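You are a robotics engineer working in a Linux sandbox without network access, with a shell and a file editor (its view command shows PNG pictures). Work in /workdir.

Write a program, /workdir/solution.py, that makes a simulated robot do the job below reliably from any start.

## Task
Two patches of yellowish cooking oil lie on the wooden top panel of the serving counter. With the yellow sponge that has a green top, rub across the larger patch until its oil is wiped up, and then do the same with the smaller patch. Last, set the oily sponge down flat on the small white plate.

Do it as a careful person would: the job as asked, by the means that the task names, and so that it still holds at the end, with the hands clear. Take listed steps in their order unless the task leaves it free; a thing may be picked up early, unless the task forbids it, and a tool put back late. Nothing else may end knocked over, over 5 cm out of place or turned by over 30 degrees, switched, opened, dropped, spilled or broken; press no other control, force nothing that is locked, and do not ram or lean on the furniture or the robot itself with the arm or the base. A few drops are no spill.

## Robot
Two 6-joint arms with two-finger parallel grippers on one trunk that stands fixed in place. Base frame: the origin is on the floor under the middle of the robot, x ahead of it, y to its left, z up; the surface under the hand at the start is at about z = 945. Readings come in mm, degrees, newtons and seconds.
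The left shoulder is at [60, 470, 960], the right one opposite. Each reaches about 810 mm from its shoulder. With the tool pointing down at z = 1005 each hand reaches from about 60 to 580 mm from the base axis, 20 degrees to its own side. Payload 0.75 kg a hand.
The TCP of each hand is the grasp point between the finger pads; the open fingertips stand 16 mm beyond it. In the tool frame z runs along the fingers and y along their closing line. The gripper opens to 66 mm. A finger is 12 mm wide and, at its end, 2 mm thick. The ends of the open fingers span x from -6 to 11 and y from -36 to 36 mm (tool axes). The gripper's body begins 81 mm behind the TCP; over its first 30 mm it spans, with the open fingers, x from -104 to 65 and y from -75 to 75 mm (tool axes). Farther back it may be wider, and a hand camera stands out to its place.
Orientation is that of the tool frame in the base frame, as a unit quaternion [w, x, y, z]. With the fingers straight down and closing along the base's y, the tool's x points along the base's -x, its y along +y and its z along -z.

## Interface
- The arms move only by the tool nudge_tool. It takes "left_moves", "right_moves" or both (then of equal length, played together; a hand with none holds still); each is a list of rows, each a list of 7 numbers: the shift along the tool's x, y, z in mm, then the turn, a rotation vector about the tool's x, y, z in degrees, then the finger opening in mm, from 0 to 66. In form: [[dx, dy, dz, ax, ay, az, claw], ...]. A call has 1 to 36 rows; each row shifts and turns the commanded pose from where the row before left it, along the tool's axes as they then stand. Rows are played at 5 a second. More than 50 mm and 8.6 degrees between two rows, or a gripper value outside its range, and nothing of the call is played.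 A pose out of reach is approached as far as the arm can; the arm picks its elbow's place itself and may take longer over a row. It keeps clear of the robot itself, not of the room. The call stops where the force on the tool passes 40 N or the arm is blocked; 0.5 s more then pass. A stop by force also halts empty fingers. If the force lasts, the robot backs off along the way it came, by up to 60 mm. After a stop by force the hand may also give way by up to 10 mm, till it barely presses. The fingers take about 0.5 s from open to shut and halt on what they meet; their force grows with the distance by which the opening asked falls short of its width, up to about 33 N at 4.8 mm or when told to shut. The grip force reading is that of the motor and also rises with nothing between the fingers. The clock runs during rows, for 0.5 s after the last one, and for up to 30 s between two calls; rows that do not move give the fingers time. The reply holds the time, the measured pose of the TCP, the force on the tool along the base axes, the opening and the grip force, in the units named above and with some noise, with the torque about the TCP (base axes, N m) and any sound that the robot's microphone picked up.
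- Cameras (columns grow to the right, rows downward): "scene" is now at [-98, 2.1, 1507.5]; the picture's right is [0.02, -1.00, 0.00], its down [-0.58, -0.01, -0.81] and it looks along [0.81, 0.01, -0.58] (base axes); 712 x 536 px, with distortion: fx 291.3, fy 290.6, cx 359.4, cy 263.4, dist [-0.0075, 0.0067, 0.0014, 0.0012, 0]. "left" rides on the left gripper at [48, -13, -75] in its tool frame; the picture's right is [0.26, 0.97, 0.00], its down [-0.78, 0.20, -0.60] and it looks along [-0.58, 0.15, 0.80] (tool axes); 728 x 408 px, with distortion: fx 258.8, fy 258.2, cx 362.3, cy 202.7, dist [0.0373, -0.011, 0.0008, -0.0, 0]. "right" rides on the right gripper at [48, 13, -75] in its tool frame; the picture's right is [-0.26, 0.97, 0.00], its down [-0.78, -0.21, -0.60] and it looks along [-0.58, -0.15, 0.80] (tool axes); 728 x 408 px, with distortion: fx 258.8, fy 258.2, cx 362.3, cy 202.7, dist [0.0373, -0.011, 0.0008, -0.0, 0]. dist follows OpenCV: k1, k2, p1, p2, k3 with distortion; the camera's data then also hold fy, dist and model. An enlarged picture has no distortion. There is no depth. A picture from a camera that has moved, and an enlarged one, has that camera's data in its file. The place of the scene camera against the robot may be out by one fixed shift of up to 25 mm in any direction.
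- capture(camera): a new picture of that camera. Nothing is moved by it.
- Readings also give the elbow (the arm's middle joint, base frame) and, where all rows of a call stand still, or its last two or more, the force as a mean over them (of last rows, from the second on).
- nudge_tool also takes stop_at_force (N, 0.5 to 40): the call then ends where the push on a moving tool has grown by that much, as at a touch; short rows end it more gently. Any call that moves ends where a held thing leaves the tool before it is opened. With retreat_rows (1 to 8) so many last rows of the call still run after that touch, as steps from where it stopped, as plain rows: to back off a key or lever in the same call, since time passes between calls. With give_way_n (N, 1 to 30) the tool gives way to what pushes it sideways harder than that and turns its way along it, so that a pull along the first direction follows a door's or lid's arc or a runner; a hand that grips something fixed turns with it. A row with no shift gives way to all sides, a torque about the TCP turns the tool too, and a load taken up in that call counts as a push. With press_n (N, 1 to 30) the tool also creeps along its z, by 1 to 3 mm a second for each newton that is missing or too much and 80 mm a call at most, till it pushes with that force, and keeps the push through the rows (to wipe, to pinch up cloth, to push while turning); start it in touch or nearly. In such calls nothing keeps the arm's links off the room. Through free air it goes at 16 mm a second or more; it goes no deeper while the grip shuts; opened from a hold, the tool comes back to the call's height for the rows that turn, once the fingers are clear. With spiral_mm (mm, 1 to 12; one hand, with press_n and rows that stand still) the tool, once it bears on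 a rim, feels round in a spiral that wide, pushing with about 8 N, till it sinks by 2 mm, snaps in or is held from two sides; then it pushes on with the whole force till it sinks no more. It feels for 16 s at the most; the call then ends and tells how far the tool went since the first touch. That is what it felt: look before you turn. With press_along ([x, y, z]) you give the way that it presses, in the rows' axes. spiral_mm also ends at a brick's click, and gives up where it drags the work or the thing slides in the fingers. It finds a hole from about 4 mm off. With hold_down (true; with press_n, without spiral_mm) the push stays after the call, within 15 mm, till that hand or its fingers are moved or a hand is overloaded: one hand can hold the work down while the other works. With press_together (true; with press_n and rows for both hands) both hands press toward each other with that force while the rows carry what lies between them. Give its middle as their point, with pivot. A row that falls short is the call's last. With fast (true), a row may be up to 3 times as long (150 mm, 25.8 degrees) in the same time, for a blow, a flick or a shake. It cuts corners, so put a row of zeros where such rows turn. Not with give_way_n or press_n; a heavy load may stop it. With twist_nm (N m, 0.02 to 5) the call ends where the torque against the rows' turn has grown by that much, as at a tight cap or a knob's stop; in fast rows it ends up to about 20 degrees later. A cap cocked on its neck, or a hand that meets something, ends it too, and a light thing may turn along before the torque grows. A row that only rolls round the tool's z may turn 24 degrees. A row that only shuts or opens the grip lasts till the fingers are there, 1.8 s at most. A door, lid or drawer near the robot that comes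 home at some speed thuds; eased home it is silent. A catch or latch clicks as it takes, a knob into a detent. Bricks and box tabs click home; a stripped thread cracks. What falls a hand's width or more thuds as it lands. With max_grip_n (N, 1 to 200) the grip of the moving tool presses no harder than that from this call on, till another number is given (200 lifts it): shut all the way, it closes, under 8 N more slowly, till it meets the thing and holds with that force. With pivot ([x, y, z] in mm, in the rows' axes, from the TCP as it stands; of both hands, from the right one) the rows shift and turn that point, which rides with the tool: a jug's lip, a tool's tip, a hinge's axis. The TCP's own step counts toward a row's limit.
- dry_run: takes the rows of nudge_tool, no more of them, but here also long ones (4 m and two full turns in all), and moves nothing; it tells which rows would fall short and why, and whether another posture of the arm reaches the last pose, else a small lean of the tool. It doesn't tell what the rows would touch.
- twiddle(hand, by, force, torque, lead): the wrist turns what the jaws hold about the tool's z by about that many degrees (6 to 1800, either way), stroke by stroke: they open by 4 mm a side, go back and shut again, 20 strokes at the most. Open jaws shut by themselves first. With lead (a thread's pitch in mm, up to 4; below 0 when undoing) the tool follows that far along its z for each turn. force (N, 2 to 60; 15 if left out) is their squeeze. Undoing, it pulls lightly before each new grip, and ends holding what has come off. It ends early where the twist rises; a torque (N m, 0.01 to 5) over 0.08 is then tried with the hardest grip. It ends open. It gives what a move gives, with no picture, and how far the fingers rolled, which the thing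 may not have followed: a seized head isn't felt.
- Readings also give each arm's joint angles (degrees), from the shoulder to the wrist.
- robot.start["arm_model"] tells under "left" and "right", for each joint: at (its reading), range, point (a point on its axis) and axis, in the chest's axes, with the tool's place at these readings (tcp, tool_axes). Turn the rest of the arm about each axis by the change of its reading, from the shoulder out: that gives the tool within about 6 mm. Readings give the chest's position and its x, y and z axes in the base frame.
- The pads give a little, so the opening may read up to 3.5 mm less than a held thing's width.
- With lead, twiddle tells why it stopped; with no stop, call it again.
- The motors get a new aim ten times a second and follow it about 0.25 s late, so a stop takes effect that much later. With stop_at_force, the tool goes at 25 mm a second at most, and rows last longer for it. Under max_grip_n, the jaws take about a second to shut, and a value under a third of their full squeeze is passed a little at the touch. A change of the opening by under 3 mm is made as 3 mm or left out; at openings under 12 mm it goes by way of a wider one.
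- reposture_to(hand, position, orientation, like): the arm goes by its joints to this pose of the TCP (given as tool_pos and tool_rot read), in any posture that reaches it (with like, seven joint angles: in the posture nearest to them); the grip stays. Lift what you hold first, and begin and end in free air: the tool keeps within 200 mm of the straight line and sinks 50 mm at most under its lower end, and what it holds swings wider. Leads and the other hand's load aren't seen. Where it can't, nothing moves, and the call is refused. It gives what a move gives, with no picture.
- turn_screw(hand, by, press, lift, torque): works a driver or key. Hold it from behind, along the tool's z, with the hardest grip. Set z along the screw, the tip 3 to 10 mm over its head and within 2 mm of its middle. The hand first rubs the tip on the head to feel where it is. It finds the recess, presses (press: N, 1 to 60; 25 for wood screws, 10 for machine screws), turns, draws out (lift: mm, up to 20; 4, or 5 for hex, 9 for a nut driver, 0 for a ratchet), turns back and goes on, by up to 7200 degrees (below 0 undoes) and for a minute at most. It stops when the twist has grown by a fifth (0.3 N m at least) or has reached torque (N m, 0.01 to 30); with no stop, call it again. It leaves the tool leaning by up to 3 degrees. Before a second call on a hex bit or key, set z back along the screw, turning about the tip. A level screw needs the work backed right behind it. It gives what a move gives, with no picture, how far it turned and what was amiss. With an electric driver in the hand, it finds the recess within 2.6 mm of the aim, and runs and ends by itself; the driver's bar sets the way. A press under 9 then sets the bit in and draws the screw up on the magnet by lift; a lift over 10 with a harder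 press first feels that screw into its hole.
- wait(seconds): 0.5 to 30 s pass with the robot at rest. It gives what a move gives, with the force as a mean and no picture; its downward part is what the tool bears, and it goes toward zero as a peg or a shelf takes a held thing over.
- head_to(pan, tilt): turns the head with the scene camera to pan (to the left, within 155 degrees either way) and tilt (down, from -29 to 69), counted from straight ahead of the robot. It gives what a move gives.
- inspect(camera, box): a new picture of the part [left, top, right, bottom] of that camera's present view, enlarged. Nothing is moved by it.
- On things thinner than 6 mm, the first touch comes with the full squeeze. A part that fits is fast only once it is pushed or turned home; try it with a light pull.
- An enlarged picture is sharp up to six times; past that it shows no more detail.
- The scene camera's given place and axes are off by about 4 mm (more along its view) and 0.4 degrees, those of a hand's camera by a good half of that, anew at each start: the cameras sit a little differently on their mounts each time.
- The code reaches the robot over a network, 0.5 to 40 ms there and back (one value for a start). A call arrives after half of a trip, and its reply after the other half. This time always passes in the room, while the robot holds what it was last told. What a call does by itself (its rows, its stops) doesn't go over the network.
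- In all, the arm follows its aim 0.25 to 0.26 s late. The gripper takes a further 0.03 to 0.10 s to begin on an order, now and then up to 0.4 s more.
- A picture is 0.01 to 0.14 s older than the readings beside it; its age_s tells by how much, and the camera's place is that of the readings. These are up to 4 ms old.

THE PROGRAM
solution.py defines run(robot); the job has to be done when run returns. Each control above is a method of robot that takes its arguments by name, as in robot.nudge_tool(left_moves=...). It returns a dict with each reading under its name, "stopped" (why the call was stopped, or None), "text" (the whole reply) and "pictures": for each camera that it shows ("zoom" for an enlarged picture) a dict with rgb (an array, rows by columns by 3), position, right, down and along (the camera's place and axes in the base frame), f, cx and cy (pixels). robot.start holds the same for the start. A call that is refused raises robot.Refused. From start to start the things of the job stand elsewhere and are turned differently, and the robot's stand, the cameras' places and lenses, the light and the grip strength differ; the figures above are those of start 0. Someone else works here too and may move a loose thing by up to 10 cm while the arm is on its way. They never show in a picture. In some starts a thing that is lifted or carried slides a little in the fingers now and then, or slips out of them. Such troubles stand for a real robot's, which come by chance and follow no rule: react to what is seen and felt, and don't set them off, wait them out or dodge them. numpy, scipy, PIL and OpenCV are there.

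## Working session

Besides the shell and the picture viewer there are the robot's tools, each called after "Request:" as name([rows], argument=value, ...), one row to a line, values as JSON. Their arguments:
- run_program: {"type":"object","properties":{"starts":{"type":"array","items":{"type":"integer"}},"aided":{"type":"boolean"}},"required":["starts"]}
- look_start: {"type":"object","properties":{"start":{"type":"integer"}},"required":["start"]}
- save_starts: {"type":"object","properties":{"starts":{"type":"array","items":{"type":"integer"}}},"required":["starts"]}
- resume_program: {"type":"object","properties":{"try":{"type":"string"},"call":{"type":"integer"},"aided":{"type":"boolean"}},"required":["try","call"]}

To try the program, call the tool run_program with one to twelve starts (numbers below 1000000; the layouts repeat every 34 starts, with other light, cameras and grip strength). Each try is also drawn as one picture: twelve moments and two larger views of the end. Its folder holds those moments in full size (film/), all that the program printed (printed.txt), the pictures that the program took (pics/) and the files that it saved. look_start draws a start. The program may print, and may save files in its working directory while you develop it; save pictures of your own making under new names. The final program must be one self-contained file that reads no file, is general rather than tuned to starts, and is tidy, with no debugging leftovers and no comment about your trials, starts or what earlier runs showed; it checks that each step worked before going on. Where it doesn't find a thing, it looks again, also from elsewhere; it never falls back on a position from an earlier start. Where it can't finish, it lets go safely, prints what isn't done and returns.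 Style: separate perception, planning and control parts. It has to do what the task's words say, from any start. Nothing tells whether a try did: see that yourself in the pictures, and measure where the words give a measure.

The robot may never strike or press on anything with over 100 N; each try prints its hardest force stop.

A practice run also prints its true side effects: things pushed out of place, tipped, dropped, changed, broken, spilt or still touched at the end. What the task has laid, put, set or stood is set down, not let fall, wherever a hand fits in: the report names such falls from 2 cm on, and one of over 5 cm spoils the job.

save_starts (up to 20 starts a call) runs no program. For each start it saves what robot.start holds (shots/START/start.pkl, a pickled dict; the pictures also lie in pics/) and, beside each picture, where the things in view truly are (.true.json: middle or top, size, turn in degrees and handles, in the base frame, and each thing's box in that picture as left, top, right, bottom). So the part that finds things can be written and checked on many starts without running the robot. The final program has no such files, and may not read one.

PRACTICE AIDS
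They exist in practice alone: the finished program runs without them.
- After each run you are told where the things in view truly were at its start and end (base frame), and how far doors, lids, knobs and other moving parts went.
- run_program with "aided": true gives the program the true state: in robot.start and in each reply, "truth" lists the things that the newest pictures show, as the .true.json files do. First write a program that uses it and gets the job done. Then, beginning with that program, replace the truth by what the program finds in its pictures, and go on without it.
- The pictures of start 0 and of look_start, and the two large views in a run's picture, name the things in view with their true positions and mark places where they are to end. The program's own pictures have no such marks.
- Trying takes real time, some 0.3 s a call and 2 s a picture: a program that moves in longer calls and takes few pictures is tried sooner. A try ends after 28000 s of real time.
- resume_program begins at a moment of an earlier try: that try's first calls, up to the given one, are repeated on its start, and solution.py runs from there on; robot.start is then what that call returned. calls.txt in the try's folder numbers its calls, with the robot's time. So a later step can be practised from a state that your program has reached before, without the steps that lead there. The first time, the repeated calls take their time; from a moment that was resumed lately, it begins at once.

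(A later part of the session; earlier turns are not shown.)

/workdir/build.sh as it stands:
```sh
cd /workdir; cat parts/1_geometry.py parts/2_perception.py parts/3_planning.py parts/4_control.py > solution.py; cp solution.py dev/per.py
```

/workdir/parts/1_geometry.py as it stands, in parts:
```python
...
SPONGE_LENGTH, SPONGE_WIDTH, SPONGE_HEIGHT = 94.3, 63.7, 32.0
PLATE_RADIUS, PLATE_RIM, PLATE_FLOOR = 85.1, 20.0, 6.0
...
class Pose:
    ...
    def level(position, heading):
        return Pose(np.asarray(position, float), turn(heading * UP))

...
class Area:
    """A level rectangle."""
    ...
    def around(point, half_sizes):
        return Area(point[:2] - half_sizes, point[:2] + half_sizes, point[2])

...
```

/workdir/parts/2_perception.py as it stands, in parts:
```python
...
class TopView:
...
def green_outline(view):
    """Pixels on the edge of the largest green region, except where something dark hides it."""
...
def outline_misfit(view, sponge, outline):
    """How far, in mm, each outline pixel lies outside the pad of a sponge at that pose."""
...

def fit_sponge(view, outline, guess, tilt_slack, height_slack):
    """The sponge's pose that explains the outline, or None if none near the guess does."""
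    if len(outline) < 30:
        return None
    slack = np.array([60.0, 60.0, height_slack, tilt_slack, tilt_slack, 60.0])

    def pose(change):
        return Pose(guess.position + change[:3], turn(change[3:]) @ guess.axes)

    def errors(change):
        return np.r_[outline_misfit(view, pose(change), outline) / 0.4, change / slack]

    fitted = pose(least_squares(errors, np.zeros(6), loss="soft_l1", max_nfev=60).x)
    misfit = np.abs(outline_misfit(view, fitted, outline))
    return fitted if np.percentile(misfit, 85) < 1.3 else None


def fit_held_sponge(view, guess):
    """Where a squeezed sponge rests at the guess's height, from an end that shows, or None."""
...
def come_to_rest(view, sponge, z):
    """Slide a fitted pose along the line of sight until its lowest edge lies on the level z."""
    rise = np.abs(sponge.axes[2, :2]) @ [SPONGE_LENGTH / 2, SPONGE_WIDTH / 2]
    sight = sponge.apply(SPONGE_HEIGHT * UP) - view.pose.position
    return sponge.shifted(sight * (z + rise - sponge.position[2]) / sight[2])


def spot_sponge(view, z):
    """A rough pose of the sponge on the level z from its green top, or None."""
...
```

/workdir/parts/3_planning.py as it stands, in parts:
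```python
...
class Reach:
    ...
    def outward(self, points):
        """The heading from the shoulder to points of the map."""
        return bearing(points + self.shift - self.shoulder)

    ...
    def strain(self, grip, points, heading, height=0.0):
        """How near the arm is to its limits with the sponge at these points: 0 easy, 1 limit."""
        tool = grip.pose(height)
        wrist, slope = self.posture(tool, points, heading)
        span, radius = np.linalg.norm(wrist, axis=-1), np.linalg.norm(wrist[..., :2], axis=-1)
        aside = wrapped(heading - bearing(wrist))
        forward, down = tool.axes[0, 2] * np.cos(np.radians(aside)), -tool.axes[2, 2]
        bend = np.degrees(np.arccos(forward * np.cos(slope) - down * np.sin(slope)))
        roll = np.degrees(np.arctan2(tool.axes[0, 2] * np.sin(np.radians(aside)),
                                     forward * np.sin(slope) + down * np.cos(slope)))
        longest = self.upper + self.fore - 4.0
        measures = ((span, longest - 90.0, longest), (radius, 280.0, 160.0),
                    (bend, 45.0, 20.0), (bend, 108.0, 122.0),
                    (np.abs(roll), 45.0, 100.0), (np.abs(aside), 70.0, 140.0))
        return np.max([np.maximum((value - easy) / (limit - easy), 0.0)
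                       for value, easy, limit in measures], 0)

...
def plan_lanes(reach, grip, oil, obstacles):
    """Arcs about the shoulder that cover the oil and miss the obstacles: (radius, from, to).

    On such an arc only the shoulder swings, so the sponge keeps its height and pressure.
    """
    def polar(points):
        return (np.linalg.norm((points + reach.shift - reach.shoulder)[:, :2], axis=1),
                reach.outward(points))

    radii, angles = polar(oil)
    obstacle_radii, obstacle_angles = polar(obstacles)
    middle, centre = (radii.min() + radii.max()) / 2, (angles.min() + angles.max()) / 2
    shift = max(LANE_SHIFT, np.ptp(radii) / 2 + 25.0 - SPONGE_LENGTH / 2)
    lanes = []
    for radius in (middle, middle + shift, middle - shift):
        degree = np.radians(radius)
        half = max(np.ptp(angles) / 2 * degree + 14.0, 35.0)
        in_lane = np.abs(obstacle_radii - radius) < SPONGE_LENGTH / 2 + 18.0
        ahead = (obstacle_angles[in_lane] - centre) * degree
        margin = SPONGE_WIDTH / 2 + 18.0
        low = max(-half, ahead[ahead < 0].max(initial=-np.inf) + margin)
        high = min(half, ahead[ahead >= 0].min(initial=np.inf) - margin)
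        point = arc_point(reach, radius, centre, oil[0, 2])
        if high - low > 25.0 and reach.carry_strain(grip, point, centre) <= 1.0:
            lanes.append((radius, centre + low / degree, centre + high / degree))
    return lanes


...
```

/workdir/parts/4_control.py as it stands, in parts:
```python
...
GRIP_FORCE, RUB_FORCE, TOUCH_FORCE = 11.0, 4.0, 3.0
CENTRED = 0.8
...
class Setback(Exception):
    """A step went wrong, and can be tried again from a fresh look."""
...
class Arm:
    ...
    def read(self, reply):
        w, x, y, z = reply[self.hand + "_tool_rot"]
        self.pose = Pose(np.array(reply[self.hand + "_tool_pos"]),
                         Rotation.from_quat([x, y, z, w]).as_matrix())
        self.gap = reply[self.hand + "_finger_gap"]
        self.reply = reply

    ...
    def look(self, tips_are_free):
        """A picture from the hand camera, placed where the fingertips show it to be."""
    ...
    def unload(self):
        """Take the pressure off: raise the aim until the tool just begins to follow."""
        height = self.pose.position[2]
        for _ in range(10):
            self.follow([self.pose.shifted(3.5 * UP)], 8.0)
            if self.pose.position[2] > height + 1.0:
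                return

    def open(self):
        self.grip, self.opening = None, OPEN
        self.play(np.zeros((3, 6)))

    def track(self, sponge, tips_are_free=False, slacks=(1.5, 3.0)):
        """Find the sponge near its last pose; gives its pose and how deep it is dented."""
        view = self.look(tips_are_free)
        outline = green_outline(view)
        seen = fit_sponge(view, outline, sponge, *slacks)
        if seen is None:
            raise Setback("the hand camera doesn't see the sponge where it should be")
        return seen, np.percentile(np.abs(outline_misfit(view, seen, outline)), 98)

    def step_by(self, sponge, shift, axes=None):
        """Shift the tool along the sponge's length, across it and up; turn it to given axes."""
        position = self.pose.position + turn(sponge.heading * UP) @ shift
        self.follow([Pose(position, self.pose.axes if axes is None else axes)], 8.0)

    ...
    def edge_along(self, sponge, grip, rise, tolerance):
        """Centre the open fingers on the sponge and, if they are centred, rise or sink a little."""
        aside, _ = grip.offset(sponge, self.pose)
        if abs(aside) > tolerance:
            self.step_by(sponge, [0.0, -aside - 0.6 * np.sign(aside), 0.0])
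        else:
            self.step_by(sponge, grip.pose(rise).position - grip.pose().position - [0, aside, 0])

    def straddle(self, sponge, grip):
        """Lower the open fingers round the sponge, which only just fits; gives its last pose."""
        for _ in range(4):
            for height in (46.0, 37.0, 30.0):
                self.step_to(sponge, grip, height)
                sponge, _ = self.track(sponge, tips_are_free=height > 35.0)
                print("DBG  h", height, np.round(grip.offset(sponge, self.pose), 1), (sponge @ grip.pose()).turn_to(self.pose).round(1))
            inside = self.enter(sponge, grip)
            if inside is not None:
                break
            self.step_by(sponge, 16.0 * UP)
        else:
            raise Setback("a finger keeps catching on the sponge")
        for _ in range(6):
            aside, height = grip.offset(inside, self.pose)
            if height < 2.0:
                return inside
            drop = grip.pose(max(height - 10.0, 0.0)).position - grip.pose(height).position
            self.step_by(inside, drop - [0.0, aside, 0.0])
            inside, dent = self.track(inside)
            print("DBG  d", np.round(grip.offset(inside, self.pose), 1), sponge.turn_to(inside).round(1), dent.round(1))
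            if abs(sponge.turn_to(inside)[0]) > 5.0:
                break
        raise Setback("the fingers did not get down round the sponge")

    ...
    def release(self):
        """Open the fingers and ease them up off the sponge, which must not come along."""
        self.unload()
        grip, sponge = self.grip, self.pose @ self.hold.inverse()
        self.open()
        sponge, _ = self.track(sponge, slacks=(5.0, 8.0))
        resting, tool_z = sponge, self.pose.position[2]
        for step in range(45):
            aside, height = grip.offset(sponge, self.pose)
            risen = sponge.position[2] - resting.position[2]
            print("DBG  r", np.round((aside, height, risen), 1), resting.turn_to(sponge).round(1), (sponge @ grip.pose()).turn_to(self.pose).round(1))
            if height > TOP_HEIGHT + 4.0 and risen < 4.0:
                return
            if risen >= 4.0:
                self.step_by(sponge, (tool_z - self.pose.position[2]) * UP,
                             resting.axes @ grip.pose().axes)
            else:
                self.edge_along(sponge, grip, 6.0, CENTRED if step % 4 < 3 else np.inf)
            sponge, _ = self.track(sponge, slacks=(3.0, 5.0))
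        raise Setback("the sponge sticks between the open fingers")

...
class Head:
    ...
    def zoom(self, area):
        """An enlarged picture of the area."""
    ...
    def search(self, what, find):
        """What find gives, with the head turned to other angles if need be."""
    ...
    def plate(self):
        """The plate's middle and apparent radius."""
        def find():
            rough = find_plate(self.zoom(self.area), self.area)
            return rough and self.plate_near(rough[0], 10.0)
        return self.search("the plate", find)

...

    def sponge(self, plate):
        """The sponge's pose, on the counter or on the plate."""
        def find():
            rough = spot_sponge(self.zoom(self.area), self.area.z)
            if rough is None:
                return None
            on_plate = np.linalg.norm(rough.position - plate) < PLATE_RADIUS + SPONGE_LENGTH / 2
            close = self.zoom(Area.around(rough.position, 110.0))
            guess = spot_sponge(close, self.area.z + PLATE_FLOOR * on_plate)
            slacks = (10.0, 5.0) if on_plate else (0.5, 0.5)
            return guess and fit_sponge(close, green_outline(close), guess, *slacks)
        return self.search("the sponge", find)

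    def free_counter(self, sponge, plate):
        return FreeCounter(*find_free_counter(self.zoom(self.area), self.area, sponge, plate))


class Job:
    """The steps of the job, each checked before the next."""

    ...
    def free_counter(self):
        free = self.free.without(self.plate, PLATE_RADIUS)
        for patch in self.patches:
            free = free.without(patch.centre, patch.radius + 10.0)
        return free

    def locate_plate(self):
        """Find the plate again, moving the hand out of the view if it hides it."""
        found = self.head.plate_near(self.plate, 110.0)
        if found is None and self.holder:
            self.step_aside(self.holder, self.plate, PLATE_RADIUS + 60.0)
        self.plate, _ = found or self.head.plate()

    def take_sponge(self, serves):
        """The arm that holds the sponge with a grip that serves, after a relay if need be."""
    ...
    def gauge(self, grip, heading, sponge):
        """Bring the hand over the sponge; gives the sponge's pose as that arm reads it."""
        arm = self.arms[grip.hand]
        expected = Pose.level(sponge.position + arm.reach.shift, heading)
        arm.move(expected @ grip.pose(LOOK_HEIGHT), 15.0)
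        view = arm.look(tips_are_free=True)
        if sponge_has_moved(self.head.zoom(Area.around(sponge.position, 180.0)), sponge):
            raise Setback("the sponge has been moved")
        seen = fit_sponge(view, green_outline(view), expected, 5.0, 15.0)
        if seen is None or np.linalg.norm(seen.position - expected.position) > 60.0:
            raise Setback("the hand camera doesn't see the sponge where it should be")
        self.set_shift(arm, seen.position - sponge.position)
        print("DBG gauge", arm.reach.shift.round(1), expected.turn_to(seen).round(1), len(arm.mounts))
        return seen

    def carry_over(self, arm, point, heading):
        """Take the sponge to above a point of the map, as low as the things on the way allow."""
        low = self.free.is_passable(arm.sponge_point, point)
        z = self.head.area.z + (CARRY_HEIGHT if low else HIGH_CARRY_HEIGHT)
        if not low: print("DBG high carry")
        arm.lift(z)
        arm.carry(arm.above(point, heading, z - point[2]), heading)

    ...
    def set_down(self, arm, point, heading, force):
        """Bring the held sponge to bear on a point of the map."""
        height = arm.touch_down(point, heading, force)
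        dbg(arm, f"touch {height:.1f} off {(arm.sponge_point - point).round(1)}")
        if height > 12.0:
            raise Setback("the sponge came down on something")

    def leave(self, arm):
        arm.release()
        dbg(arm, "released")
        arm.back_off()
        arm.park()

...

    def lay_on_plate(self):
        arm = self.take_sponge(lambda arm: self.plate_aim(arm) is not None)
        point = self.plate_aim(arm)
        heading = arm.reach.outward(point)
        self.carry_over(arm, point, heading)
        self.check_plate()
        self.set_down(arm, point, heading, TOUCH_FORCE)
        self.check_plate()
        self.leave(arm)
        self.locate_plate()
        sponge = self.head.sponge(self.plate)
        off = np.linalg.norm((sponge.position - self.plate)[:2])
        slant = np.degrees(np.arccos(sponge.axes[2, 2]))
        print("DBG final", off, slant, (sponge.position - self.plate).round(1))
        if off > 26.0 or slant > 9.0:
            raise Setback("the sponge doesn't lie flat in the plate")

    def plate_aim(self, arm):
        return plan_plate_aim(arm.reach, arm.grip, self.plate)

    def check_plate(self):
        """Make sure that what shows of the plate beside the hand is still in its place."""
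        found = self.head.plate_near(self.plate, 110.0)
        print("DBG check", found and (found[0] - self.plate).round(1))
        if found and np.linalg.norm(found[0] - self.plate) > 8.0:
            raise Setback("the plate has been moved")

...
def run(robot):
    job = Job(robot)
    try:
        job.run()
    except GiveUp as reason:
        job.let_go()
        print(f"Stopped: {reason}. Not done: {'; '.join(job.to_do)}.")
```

View /workdir/dev/v.png

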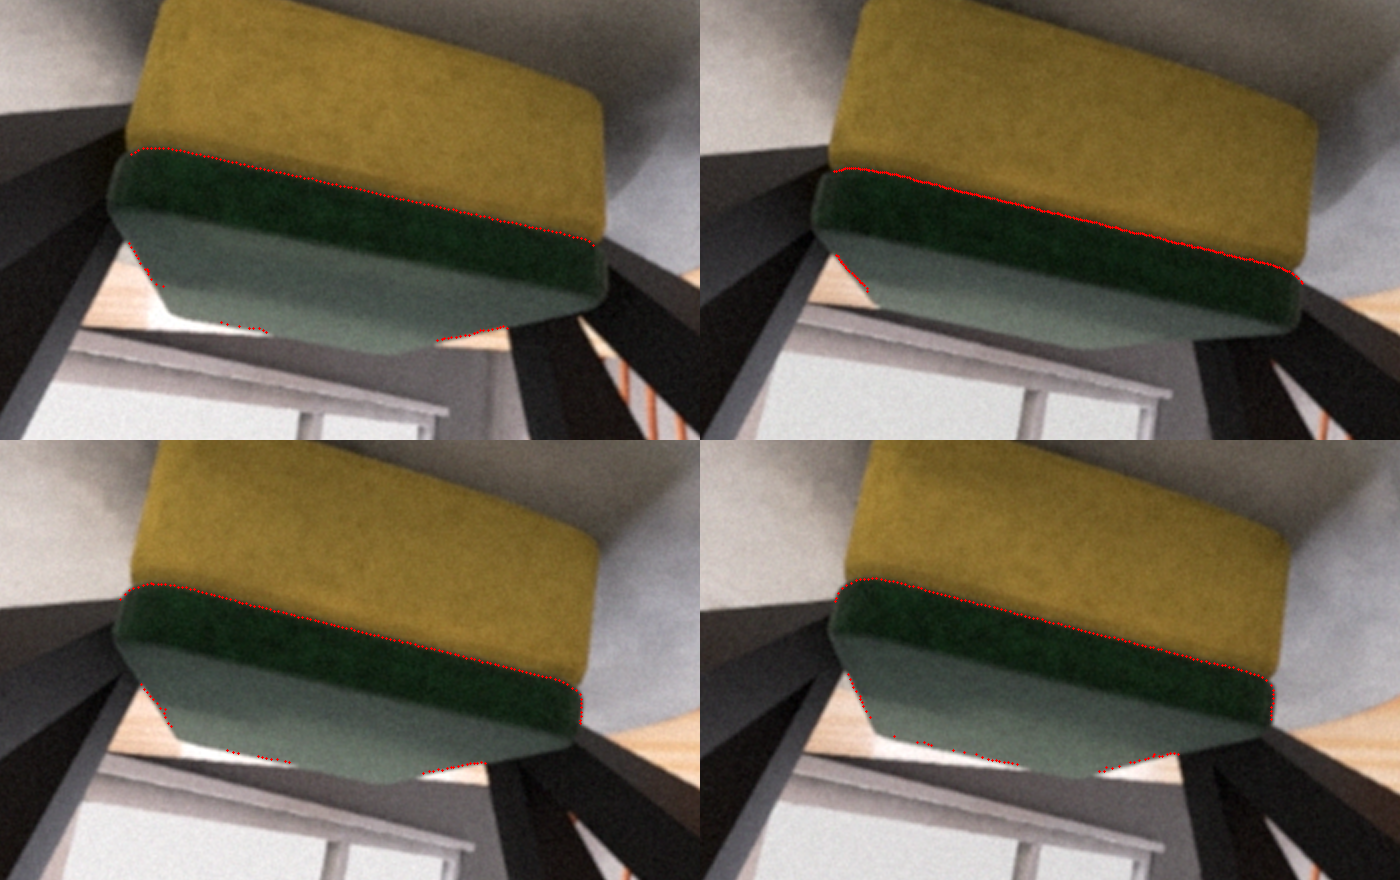

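```bash
cd /workdir && python3 - <<'E'
p='parts/2_perception.py'; s=open(p).read()
s=s.replace('''def fit_sponge(view, outline, guess, tilt_slack, height_slack):
    """The sponge's pose that explains the outline, or None if none near the guess does."""
    if len(outline) < 30:
        return None
    slack = np.array([60.0, 60.0, height_slack, tilt_slack, tilt_slack, 60.0])
''','''def fit_sponge(view, outline, guess, shift_slack, tilt_slack):
    """The sponge's pose that explains the outline, or None if none near the guess does."""
    if len(outline) < 30:
        return None
    slack = np.array([*[shift_slack] * 3, tilt_slack, tilt_slack, shift_slack])
''')
open(p,'w').write(s)

p='parts/3_planning.py'; s=open(p).read()
s=s.replace("(bend, 45.0, 20.0)","(bend, 45.0, 13.0)").replace("degree + 14.0, 35.0)","degree + 18.0, 40.0)")
open(p,'w').write(s)

p='parts/4_control.py'; s=open(p).read()
a=s.index("    def track(self"); b=s.index("    def step_by(")
s=s[:a]+'''    def track(self, sponge, tips_are_free=False):
        """Find the sponge near its last pose; gives its pose and how deep it is dented.

        If it doesn't show clearly, its last pose stands and the dent counts as endless.
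        """
        view = self.look(tips_are_free)
        outline = green_outline(view)
        seen = fit_sponge(view, outline, sponge, 3.0, 1.5)
        if seen is None:
            print("DBG lost")
            return sponge, np.inf
        return seen, np.percentile(np.abs(outline_misfit(view, seen, outline)), 98)

'''+s[b:]
s=s.replace('''                sponge, _ = self.track(sponge, tips_are_free=height > 35.0)
''','''                before, (sponge, dent) = sponge, self.track(sponge, tips_are_free=height > 35.0)
                if np.isinf(dent) or np.linalg.norm(sponge.position - before.position) > 20.0:
                    raise Setback("the sponge did not stay where it was")
''')
s=s.replace("dent.round(1))","round(dent, 1))")
s=s.replace('''        sponge, _ = self.track(sponge, slacks=(5.0, 8.0))
''','''        sponge, dent = self.track(sponge)
''').replace("            sponge, _ = self.track(sponge, slacks=(3.0, 5.0))\n","            sponge, dent = self.track(sponge)\n")
s=s.replace("self.edge_along(sponge, grip, 6.0, CENTRED if step % 4 < 3 else np.inf)","fussy = np.isfinite(dent) and step % 4 < 3\n                self.edge_along(sponge, grip, 6.0, CENTRED if fussy else np.inf)")
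s=s.replace("if self.pose.position[2] > height + 1.0:","if self.pose.position[2] > height + 2.0:")
s=s.replace("fit_sponge(view, green_outline(view), expected, 5.0, 15.0)","fit_sponge(view, green_outline(view), expected, 30.0, 5.0)")
a=s.index("    def sponge(self, plate):"); b=s.index("    def free_counter(self, sponge, plate):")
s=s[:a]+'''    def sponge(self, plate):
        """The sponge's pose, on the counter or on the plate."""
        def find():
            rough = spot_sponge(self.zoom(self.area), self.area.z)
            if rough is None:
                return None
            close = self.zoom(Area.around(rough.position, 110.0))
            from_plate = np.linalg.norm(rough.position - plate)
            z = self.area.z + PLATE_FLOOR * (from_plate < PLATE_RADIUS - 15.0)
            tilt_slack = 10.0 if from_plate < PLATE_RADIUS + SPONGE_LENGTH / 2 else 0.01
            guess = spot_sponge(close, z)
            fitted = guess and fit_sponge(close, green_outline(close), guess, 20.0, tilt_slack)
            return fitted and come_to_rest(close, fitted, z)
        return self.search("the sponge", find)

    def held_sponge(self, guess):
        return fit_held_sponge(self.zoom(Area.around(guess.position, 110.0)), guess)

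'''+s[b:]
a=s.index("    def lay_on_plate(self):"); b=s.index("    def plate_aim(")
s=s[:a]+'''    def lay_on_plate(self):
        """Set the sponge down in the middle of the plate, let go, and look at how it lies."""
        arm = self.take_sponge(lambda arm: self.plate_aim(arm) is not None)
        point = self.plate_aim(arm)
        heading = arm.reach.outward(point)
        for _ in range(3):
            self.carry_over(arm, point, heading)
            self.check_plate()
            self.set_down(arm, point, heading, TOUCH_FORCE)
            self.check_plate()
            seen = self.head.held_sponge(Pose.level(point, heading))
            print("DBG held", seen and (seen.position - point).round(1), (point - self.plate).round(1))
            if seen is None or np.linalg.norm(seen.position - point) < 8.0:
                break
            arm.reach.shift = arm.reach.shift - 0.8 * (seen.position - point)
        self.leave(arm)
        self.locate_plate()
        sponge = self.head.sponge(self.plate)
        off = np.linalg.norm((sponge.position - self.plate)[:2])
        slant = np.degrees(np.arccos(sponge.axes[2, 2]))
        print("DBG final", off, slant, (sponge.position - self.plate).round(1))
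        if off > 24.0 or slant > 6.0:
            raise Setback("the sponge doesn't lie flat in the plate")

'''+s[b:]
s=s.replace('''        print(f"Stopped: {reason}. Not done: {'; '.join(job.to_do)}.")
''','''        print(f"Stopped: {reason}. Not done: {'; '.join(job.to_do)}.")
    print("DBG" + " " * 3000)
''')
open(p,'w').write(s)
E
sh build.sh; cd dev; python3 t5.py | cut -c1-125
cat > s2.py <<'E'
import sys,re,glob
for f in sorted(glob.glob(f'/workdir/runs/{sys.argv[1]}_start*/printed.txt'),key=lambda f:int(f.split('start')[1].split('/')[0])):
    L=open(f).read().split('\n'); out=[]; ne=nr=0; gaps=[]; hs=[]
    for l in L:
        if l.startswith('DBG plan'):
            m=re.search(r"hand='(\w)\w+', tilt=(\d+).*for_relay=(\w)",l); t=m and m[1]+m[2]+('R' if m[3]=='T' else '')
            if not out or out[-1]!=t: out.append(str(t))
        elif l.startswith('DBG  e'): ne+=1
        elif l.startswith('DBG  r'): nr+=1
        elif ' closed ' in l: out.append(f'e{ne}'); ne=0
        elif ' released ' in l: out.append(f'r{nr}'); nr=0
        elif ' touch ' in l: hs.append(round(float(l.split()[3]))); gaps.append(float(l.split('gap ')[1].split()[0]))
        elif ' swept ' in l: out.append('~')
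        elif l.startswith(('DBG left','DBG held','DBG lost','DBG high')): out.append(re.sub(r'\s+',' ',l[4:]))
        elif l.startswith('DBG final'): out.append('final %.0f %.1f'%tuple(map(float,l.split()[2:4])))
        elif l.startswith('DBG check None'): out.append('nocheck')
        elif l.startswith('done'): out.append('OK')
        elif l and not l.startswith('DBG'): out.append('<<'+l[:150]+'>>')
    print(f.split('/')[-2][4:],' '.join(out),'| h',hs and (min(hs),max(hs)),'gap',gaps and (min(gaps),max(gaps)))
E
```

```text
0 left 38 h6 s0.03 ['0.51', '0.50', '0.90'] [(121, -45, 107), (94, 84, 96), (-243, 115, 147)] True 2.0s
1 left 38 h4 s0.02 -> [316.   0.] -119 right 10 h61 s0.55 False ['0.00', '0.12', '0.07'] [(107, -62, 106), (96, -53, 96), (-1
2 left 45 h-79 s0.13 ['0.71', '0.92', '0.46'] [(126, -2, 111), (83, 95, 94), (103, 122, 149)] True 1.1s
3 right 20 h107 s0.90 ['0.00', '0.16', '0.29'] [(125, -9, 106), (98, -56, 96), (-187, -130, 146)] True 0.0s
4 left 38 h-42 s0.24 -> [316. -56.] -97 right 10 h83 s0.12 False ['0.00', '0.34', '0.54'] [(98, -74, 105), (79, -73, 95), (-2
5 left 38 h-67 s0.00 ['0.55', '0.24', '0.68'] [(119, -61, 111), (100, 68, 97), (-238, 104, 146)] True 0.0s
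6 right 38 h55 s0.30 ['0.61', '0.86', '0.79'] [(123, 68, 105), (80, -83, 97), (-277, -200, 268)] True 2.7s
7 left 45 h11 s0.10 ['0.70', '0.98', '0.61'] [(127, 1, 111), (84, 106, 101), (64, 160, 151)] True 1.0s
8 right 20 h79 s0.06 ['0.00', '0.59', '0.49'] [(111, -51, 105), (92, -58, 96), (-218, -111, 145)] True 0.0s
9 right 20 h30 s0.43 ['0.00', '0.41', '0.35'] [(114, -36, 105), (95, -51, 97), (-180, -131, 148)] True 0.0s
10 right 10 h-3 s0.95 ['0.00', '0.36', '0.53'] [(107, -61, 105), (96, -52, 95), (-207, -120, 145)] True 0.5s
11 right 38 h48 s0.27 ['0.53', '0.62', '0.77'] [(113, 54, 106), (110, 23, 95), (-278, -70, 150)] True 0.2s
12 left 30 h-18 s0.45 ['0.25', '0.03', '0.02'] [(119, -53, 106), (108, 52, 97), (-270, 62, 144)] True 0.0s
13 left 38 h-7 s0.00 -> [372.   0.] -99 right 30 h81 s0.01 False ['0.27', '0.60', '0.22'] [(115, 54, 105), (96, -41, 95), (-1
14 left 10 h-63 s0.00 -> [324. 104.] -115 right 38 h65 s0.14 False ['0.60', '0.69', '0.73'] [(122, 113, 111), (111, -22, 96),
15 left 38 h12 s0.00 ['0.39', '0.85', '1.47'] [(108, 46, 106), (57, 119, 99), (-208, 143, 148)] True 1.1s
16 right 45 h8 s0.45 ['0.86', '0.95', '0.84'] [(127, 76, 109), (108, 5, 95), (-146, -205, 184)] True 1.9s
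17 left 38 h-34 s0.81 ['0.52', '0.47', '0.29'] [(119, -49, 106), (100, 72, 95), (-200, 105, 145)] True 0.5s
18 right 20 h1 s0.77 ['0.00', '0.34', '0.00'] [(117, -26, 105), (82, -65, 94), (-132, -155, 147)] True 0.0s
19 right 38 h79 s0.74 ['0.60', '0.70', '0.40'] [(123, 113, 111), (112, -14, 94), (-243, -46, 146)] True 2.1s
20 right 30 h96 s0.13 ['0.23', '0.32', '0.04'] [(117, 41, 105), (114, 18, 98), (-190, -121, 145)] True 0.0s
21 left 38 h-6 s0.01 ['0.50', '0.58', '0.27'] [(121, -32, 105), (94, 89, 98), (-232, 97, 147)] True 0.0s
22 left 38 h46 s0.67 ['0.52', '0.47', '0.20'] [(123, -44, 108), (104, 77, 100), (-266, 55, 144)] True 0.2s
23 left 45 h-10 s0.32 -> [428.  48.] -100 right 45 h80 s0.11 False ['0.88', '0.95', '0.88'] [(128, 92, 106), (109, 5, 94), (-
24 left 38 h-123 s0.50 ['0.52', '0.48', '0.65'] [(122, -48, 106), (103, 73, 97), (-205, 130, 148)] True 0.9s
25 left 20 h-71 s0.00 -> [308.  56.] -115 right 30 h65 s0.02 False ['0.26', '0.76', '0.76'] [(111, 77, 106), (100, -50, 96), 
26 left 45 h17 s0.12 ['0.75', '0.55', '0.79'] [(120, -4, 112), (85, 85, 100), (-209, 110, 147)] True 0.5s
27 left 30 h-29 s0.00 -> [364.  24.] -97 right 30 h83 s0.16 False ['0.26', '0.52', '0.04'] [(117, 54, 106), (98, -41, 95), (-
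28 left 38 h13 s0.19 ['0.52', '0.45', '0.24'] [(121, -51, 105), (102, 70, 94), (-241, 92, 148)] True 0.0s
29 left 38 h-31 s0.05 -> [364.  -8.] -98 right 30 h82 s0.00 False ['0.25', '0.52', '0.76'] [(117, 43, 104), (106, -20, 95), (
30 right 38 h125 s0.97 ['0.61', '0.79', '0.39'] [(124, 120, 109), (81, -79, 94), (-238, -55, 145)] True 1.9s
31 left 38 h-3 s0.22 ['0.61', '0.40', '0.69'] [(126, -80, 110), (115, 1, 94), (-293, 66, 146)] True 0.9s
32 left 45 h-42 s0.73 ['0.74', '0.63', '0.91'] [(115, -9, 106), (80, 88, 97), (-230, 94, 148)] True 0.5s
33 right 30 h68 s0.67 ['0.20', '0.27', '0.27'] [(125, 4, 108), (106, 61, 96), (-228, -99, 148)] True 0.0s
```

Request:
run_program(starts=[0,3,4,6,7,10,13,15,16,23,30,32], aided=true)

```text
start 0: the program ran to its end; ended at 208 s after 162 calls; force stops 0; side effects: none; picture: runs/013_start0/film.png
truly, at the start (base frame, mm): sponge middle [356.0, 199.0, 961.0]; small tea plate middle [543.0, -51.0, 955.0], turned -113.0 degrees; nail brush middle [500.0, -300.0, 962.0], turned -90.0 degrees
truly, at the end (base frame, mm): sponge middle [540.0, -48.0, 967.0]; small tea plate middle [542.0, -50.0, 955.0], turned -113.0 degrees; nail brush middle [500.0, -300.0, 962.0], turned -90.0 degrees

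start 3: the program ran to its end; ended at 188 s after 158 calls; force stops 0; side effects: none; picture: runs/013_start3/film.png
truly, at the start (base frame, mm): sponge middle [303.0, 72.0, 961.0]; small tea plate middle [567.0, -206.0, 955.0], turned -88.0 degrees; nail brush middle [500.0, -400.0, 962.0], turned -90.0 degrees
truly, at the end (base frame, mm): sponge middle [573.0, -210.0, 967.0]; small tea plate middle [567.0, -206.0, 955.0], turned -88.0 degrees; nail brush middle [500.0, -400.0, 962.0], turned -90.0 degrees

start 4: the program ran to its end; ended at 264 s after 246 calls; force stops 0; side effects: none; picture: runs/013_start4/film.png
truly, at the start (base frame, mm): sponge middle [460.0, -29.0, 961.0]; small tea plate middle [556.0, -229.0, 955.0], turned -112.0 degrees; nail brush middle [500.0, -500.0, 962.0], turned -90.0 degrees
truly, at the end (base frame, mm): sponge middle [555.0, -227.0, 967.0]; small tea plate middle [556.0, -229.0, 955.0], turned -112.0 degrees; nail brush middle [500.0, -500.0, 962.0], turned -90.0 degrees

start 6: the program ran to its end; ended at 205 s after 170 calls; force stops 0; side effects: none; picture: runs/013_start6/film.png
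truly, at the start (base frame, mm): sponge middle [306.0, 124.0, 961.0]; small tea plate middle [593.0, -16.0, 955.0], turned -44.0 degrees; nail brush middle [500.0, -400.0, 962.0], turned -90.0 degrees
truly, at the end (base frame, mm): sponge middle [594.0, -11.0, 967.0]; small tea plate middle [593.0, -16.0, 955.0], turned -44.0 degrees; nail brush middle [500.0, -400.0, 962.0], turned -90.0 degrees

start 7: the program ran to its end; ended at 285 s after 251 calls; force stops 0; side effects: none; picture: runs/013_start7/film.png
truly, at the start (base frame, mm): sponge middle [479.0, 190.0, 961.0]; small tea plate middle [604.0, 16.0, 955.0], turned 16.0 degrees; nail brush middle [550.0, -350.0, 962.0], turned -90.0 degrees
truly, at the end (base frame, mm): sponge middle [601.0, 32.0, 969.0]; small tea plate middle [604.0, 16.0, 955.0], turned 16.0 degrees; nail brush middle [550.0, -350.0, 962.0], turned -90.0 degrees

start 10: the program ran to its end; ended at 197 s after 158 calls; force stops 0; side effects: none; picture: runs/013_start10/film.png
truly, at the start (base frame, mm): sponge middle [394.0, -26.0, 961.0]; small tea plate middle [571.0, -264.0, 955.0], turned -73.0 degrees; nail brush middle [500.0, -500.0, 962.0], turned -90.0 degrees
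truly, at the end (base frame, mm): sponge middle [569.0, -261.0, 967.0]; small tea plate middle [571.0, -264.0, 955.0], turned -73.0 degrees; nail brush middle [500.0, -500.0, 962.0], turned -90.0 degrees

start 13: the program ran to its end; ended at 234 s after 200 calls; force stops 0; side effects: none; picture: runs/013_start13/film.png
truly, at the start (base frame, mm): sponge middle [373.0, 66.0, 961.0]; small tea plate middle [596.0, -177.0, 955.0], turned 45.0 degrees; nail brush middle [550.0, -500.0, 962.0], turned -90.0 degrees
truly, at the end (base frame, mm): sponge middle [601.0, -176.0, 967.0]; small tea plate middle [596.0, -177.0, 955.0], turned 45.0 degrees; nail brush middle [550.0, -500.0, 962.0], turned -90.0 degrees

start 15: the program ran to its end; ended at 330 s after 265 calls; force stops 0; side effects: none; picture: runs/013_start15/film.png
truly, at the start (base frame, mm): sponge middle [469.0, 272.0, 961.0]; small tea plate middle [644.0, -23.0, 955.0], turned -88.0 degrees; nail brush middle [650.0, -250.0, 962.0], turned -90.0 degrees
truly, at the end (base frame, mm): sponge middle [642.0, -22.0, 967.0]; small tea plate middle [639.0, -27.0, 955.0], turned -87.0 degrees

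start 16: the program ran to its end; ended at 500 s after 379 calls; force stops 1, the hardest at 40 N; side effects: sponge is still touched; sponge doesn't lie flat; picture: runs/013_start16/film.png
truly, at the start (base frame, mm): sponge middle [404.0, 41.0, 961.0]; small tea plate middle [614.0, 5.0, 955.0], turned -131.0 degrees; nail brush middle [600.0, -400.0, 962.0], turned -90.0 degrees
truly, at the end (base frame, mm): sponge middle [285.0, -476.0, 1115.0]; small tea plate middle [609.0, 2.0, 955.0], turned -129.0 degrees; nail brush middle [600.0, -400.0, 962.0], turned -90.0 degrees

start 23: the program ran to its end; ended at 465 s after 330 calls; force stops 0; side effects: none; picture: runs/013_start23/film.png
truly, at the start (base frame, mm): sponge middle [556.0, 53.0, 961.0]; small tea plate middle [702.0, -114.0, 955.0], turned 171.0 degrees; nail brush middle [600.0, -400.0, 962.0], turned -90.0 degrees
truly, at the end (base frame, mm): sponge middle [703.0, -113.0, 967.0]; small tea plate middle [702.0, -114.0, 955.0], turned 171.0 degrees; nail brush middle [600.0, -400.0, 962.0], turned -90.0 degrees

start 30: the program ran to its end; ended at 195 s after 139 calls; force stops 0; side effects: none; picture: runs/013_start30/film.png
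truly, at the start (base frame, mm): sponge middle [380.0, 30.0, 961.0]; small tea plate middle [530.0, -169.0, 955.0], turned 152.0 degrees; nail brush middle [500.0, -400.0, 962.0], turned -90.0 degrees
truly, at the end (base frame, mm): sponge middle [531.0, -167.0, 967.0]; small tea plate middle [530.0, -169.0, 955.0], turned 152.0 degrees; nail brush middle [500.0, -400.0, 962.0], turned -90.0 degrees

start 32: the program ran to its end; ended at 205 s after 147 calls; force stops 0; side effects: spare plate was pushed out of place; picture: runs/013_start32/film.png
truly, at the start (base frame, mm): sponge middle [503.0, 188.0, 961.0]; small tea plate middle [714.0, 130.0, 955.0], turned -125.0 degrees; nail brush middle [650.0, -250.0, 962.0], turned -90.0 degrees
truly, at the end (base frame, mm): sponge middle [548.0, 22.0, 961.0]; small tea plate middle [723.0, 81.0, 955.0], turned -82.0 degrees
```

```bash
cd /workdir; ls; ls runs | tail -20; wc -l parts/*.py; cd dev; python3 s2.py 013
```

```text
__pycache__
build.sh
core.py
dev
exp.sh
parts
pics
runs
shots
solution.py
start0
011_start10
011_start12
011_start2
011_start7
012_start0
012_start1
012_start2
012_start7
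013_start0
013_start10
013_start13
013_start15
013_start16
013_start23
013_start3
013_start30
013_start32
013_start4
013_start6
013_start7
  132 parts/1_geometry.py
  323 parts/2_perception.py
  248 parts/3_planning.py
  650 parts/4_control.py
 1353 total
start0 l38 e5 ~ ~ ~ left 0 0 OK ~ ~ ~ left 0 0 OK held [6.2 5.6 0. ] [0. 0. 6.] held [-1.4 -0.6 0. ] [0. 0. 6.] r10 final 4 0.8 OK | h (-4, -1) gap (33.5, 33.9)
start3 r20 e4 ~ ~ high carry ~ left 0 0 OK ~ ~ ~ left 0 0 OK held [ 5.1 -2.3 0. ] [0. 0. 6.] r17 final 7 0.7 OK | h (-2, -1) gap (32.2, 32.2)
start4 l45R l38R e4 r8 r20 e7 ~ ~ ~ left 0 0 OK ~ ~ ~ left 0 0 OK held [ 5.4 -6.1 0. ] [0. 0. 6.] held [-0.1 0.9 0. ] [0. 0. 6.] r23 final 3 0.8 OK | h (2, 4) gap (33.5, 34.2)
start6 r38 e15 ~ ~ high carry ~ left 0 0 OK ~ ~ ~ left 0 0 OK held [2.5 5.4 0. ] [0. 0. 6.] r10 final 5 0.8 OK | h (-4, 0) gap (31.1, 31.5)
start7 l50 l30R l50 l30R e6 r7 r45 l50 l45 e6 ~ ~ ~ left 0 0 OK ~ ~ ~ left 0 0 OK held [5.6 6.2 0. ] [0. 0. 6.] held [-0.1 1.2 0. ] [0. 0. 6.] r16 final 17 3.4 OK | h (-14, 10) gap (32.4, 36.7)
start10 r10 r20 e5 ~ ~ high carry ~ left 0 0 OK ~ ~ ~ left 0 0 OK held [ 9. -5.1 0. ] [0. 0. 6.] held [-2.1 -1.7 0. ] [0. 0. 6.] r9 final 4 1.1 OK | h (-4, -2) gap (32.3, 32.3)
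start13 l38R e4 r8 r30 e5 ~ ~ ~ left 0 0 OK ~ ~ ~ left 0 0 OK held [1.6 3.9 0. ] [0. 0. 6.] r9 final 3 1.1 OK | h (-3, 1) gap (33.0, 33.5)
start15 l45 e4 ~ ~ ~ left 0 23 ~ left 0 33 ~ left 0 29 OK ~ ~ ~ left 0 0 OK r10 r50 e5 held [6.1 6.1 0. ] [0. 0. 6.] held [0.9 3.9 0. ] [0. 0. 6.] r12 final 5 0.2 OK | h (-13, -2) gap (32.8, 36.2)
start16 r45 e4 ~ ~ ~ left 0 62 ~ ~ left 0 97 ~ ~ left 0 102 OK ~ ~ ~ left 0 28 ~ ~ ~ left 0 78 ~ ~ ~ left 5 93 ~ ~ ~ left 0 99 OK held [-0.5 8.5 0. ] [0. 0. 6.] <<trying again: stopped in row 4 (right hand): the force on the tool passed its limit at 40 N (the readings are from after the stop); the commanded pose>> held [4.4 3.4 0. ] [0. 0. 6.] <<trying again: the sponge sticks between the open fingers>> <<Stopped: could not find the sponge. Not done: set the sponge down on the plate.>> | h (3, 8) gap (34.0, 34.4)
start23 l45R e4 <<trying again: the sponge came down on something>> ~ ~ ~ left 0 0 OK r8 r20 r45 r20 r45 e4 ~ ~ left 0 89 ~ ~ ~ left 0 113 ~ ~ ~ left 8 82 ~ ~ ~ left 8 0 ~ ~ left 0 0 OK held [3.2 1.8 0. ] [0. 0. 6.] r12 final 1 0.5 OK | h (-1, 13) gap (31.7, 33.1)
start30 r38 e1 high carry ~ ~ high carry ~ high carry left 0 0 OK ~ ~ ~ left 0 0 OK held [4.2 3.7 0. ] [0. 0. 6.] r7 final 1 0.7 OK | h (-7, -4) gap (33.2, 33.2)
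start32 l45 e5 ~ ~ ~ left 0 0 OK ~ ~ ~ left 0 0 OK <<Stopped: no grip on the sponge reaches the place. Not done: set the sponge down on the plate.>> | h (-3, -1) gap (34.1, 34.3)
```

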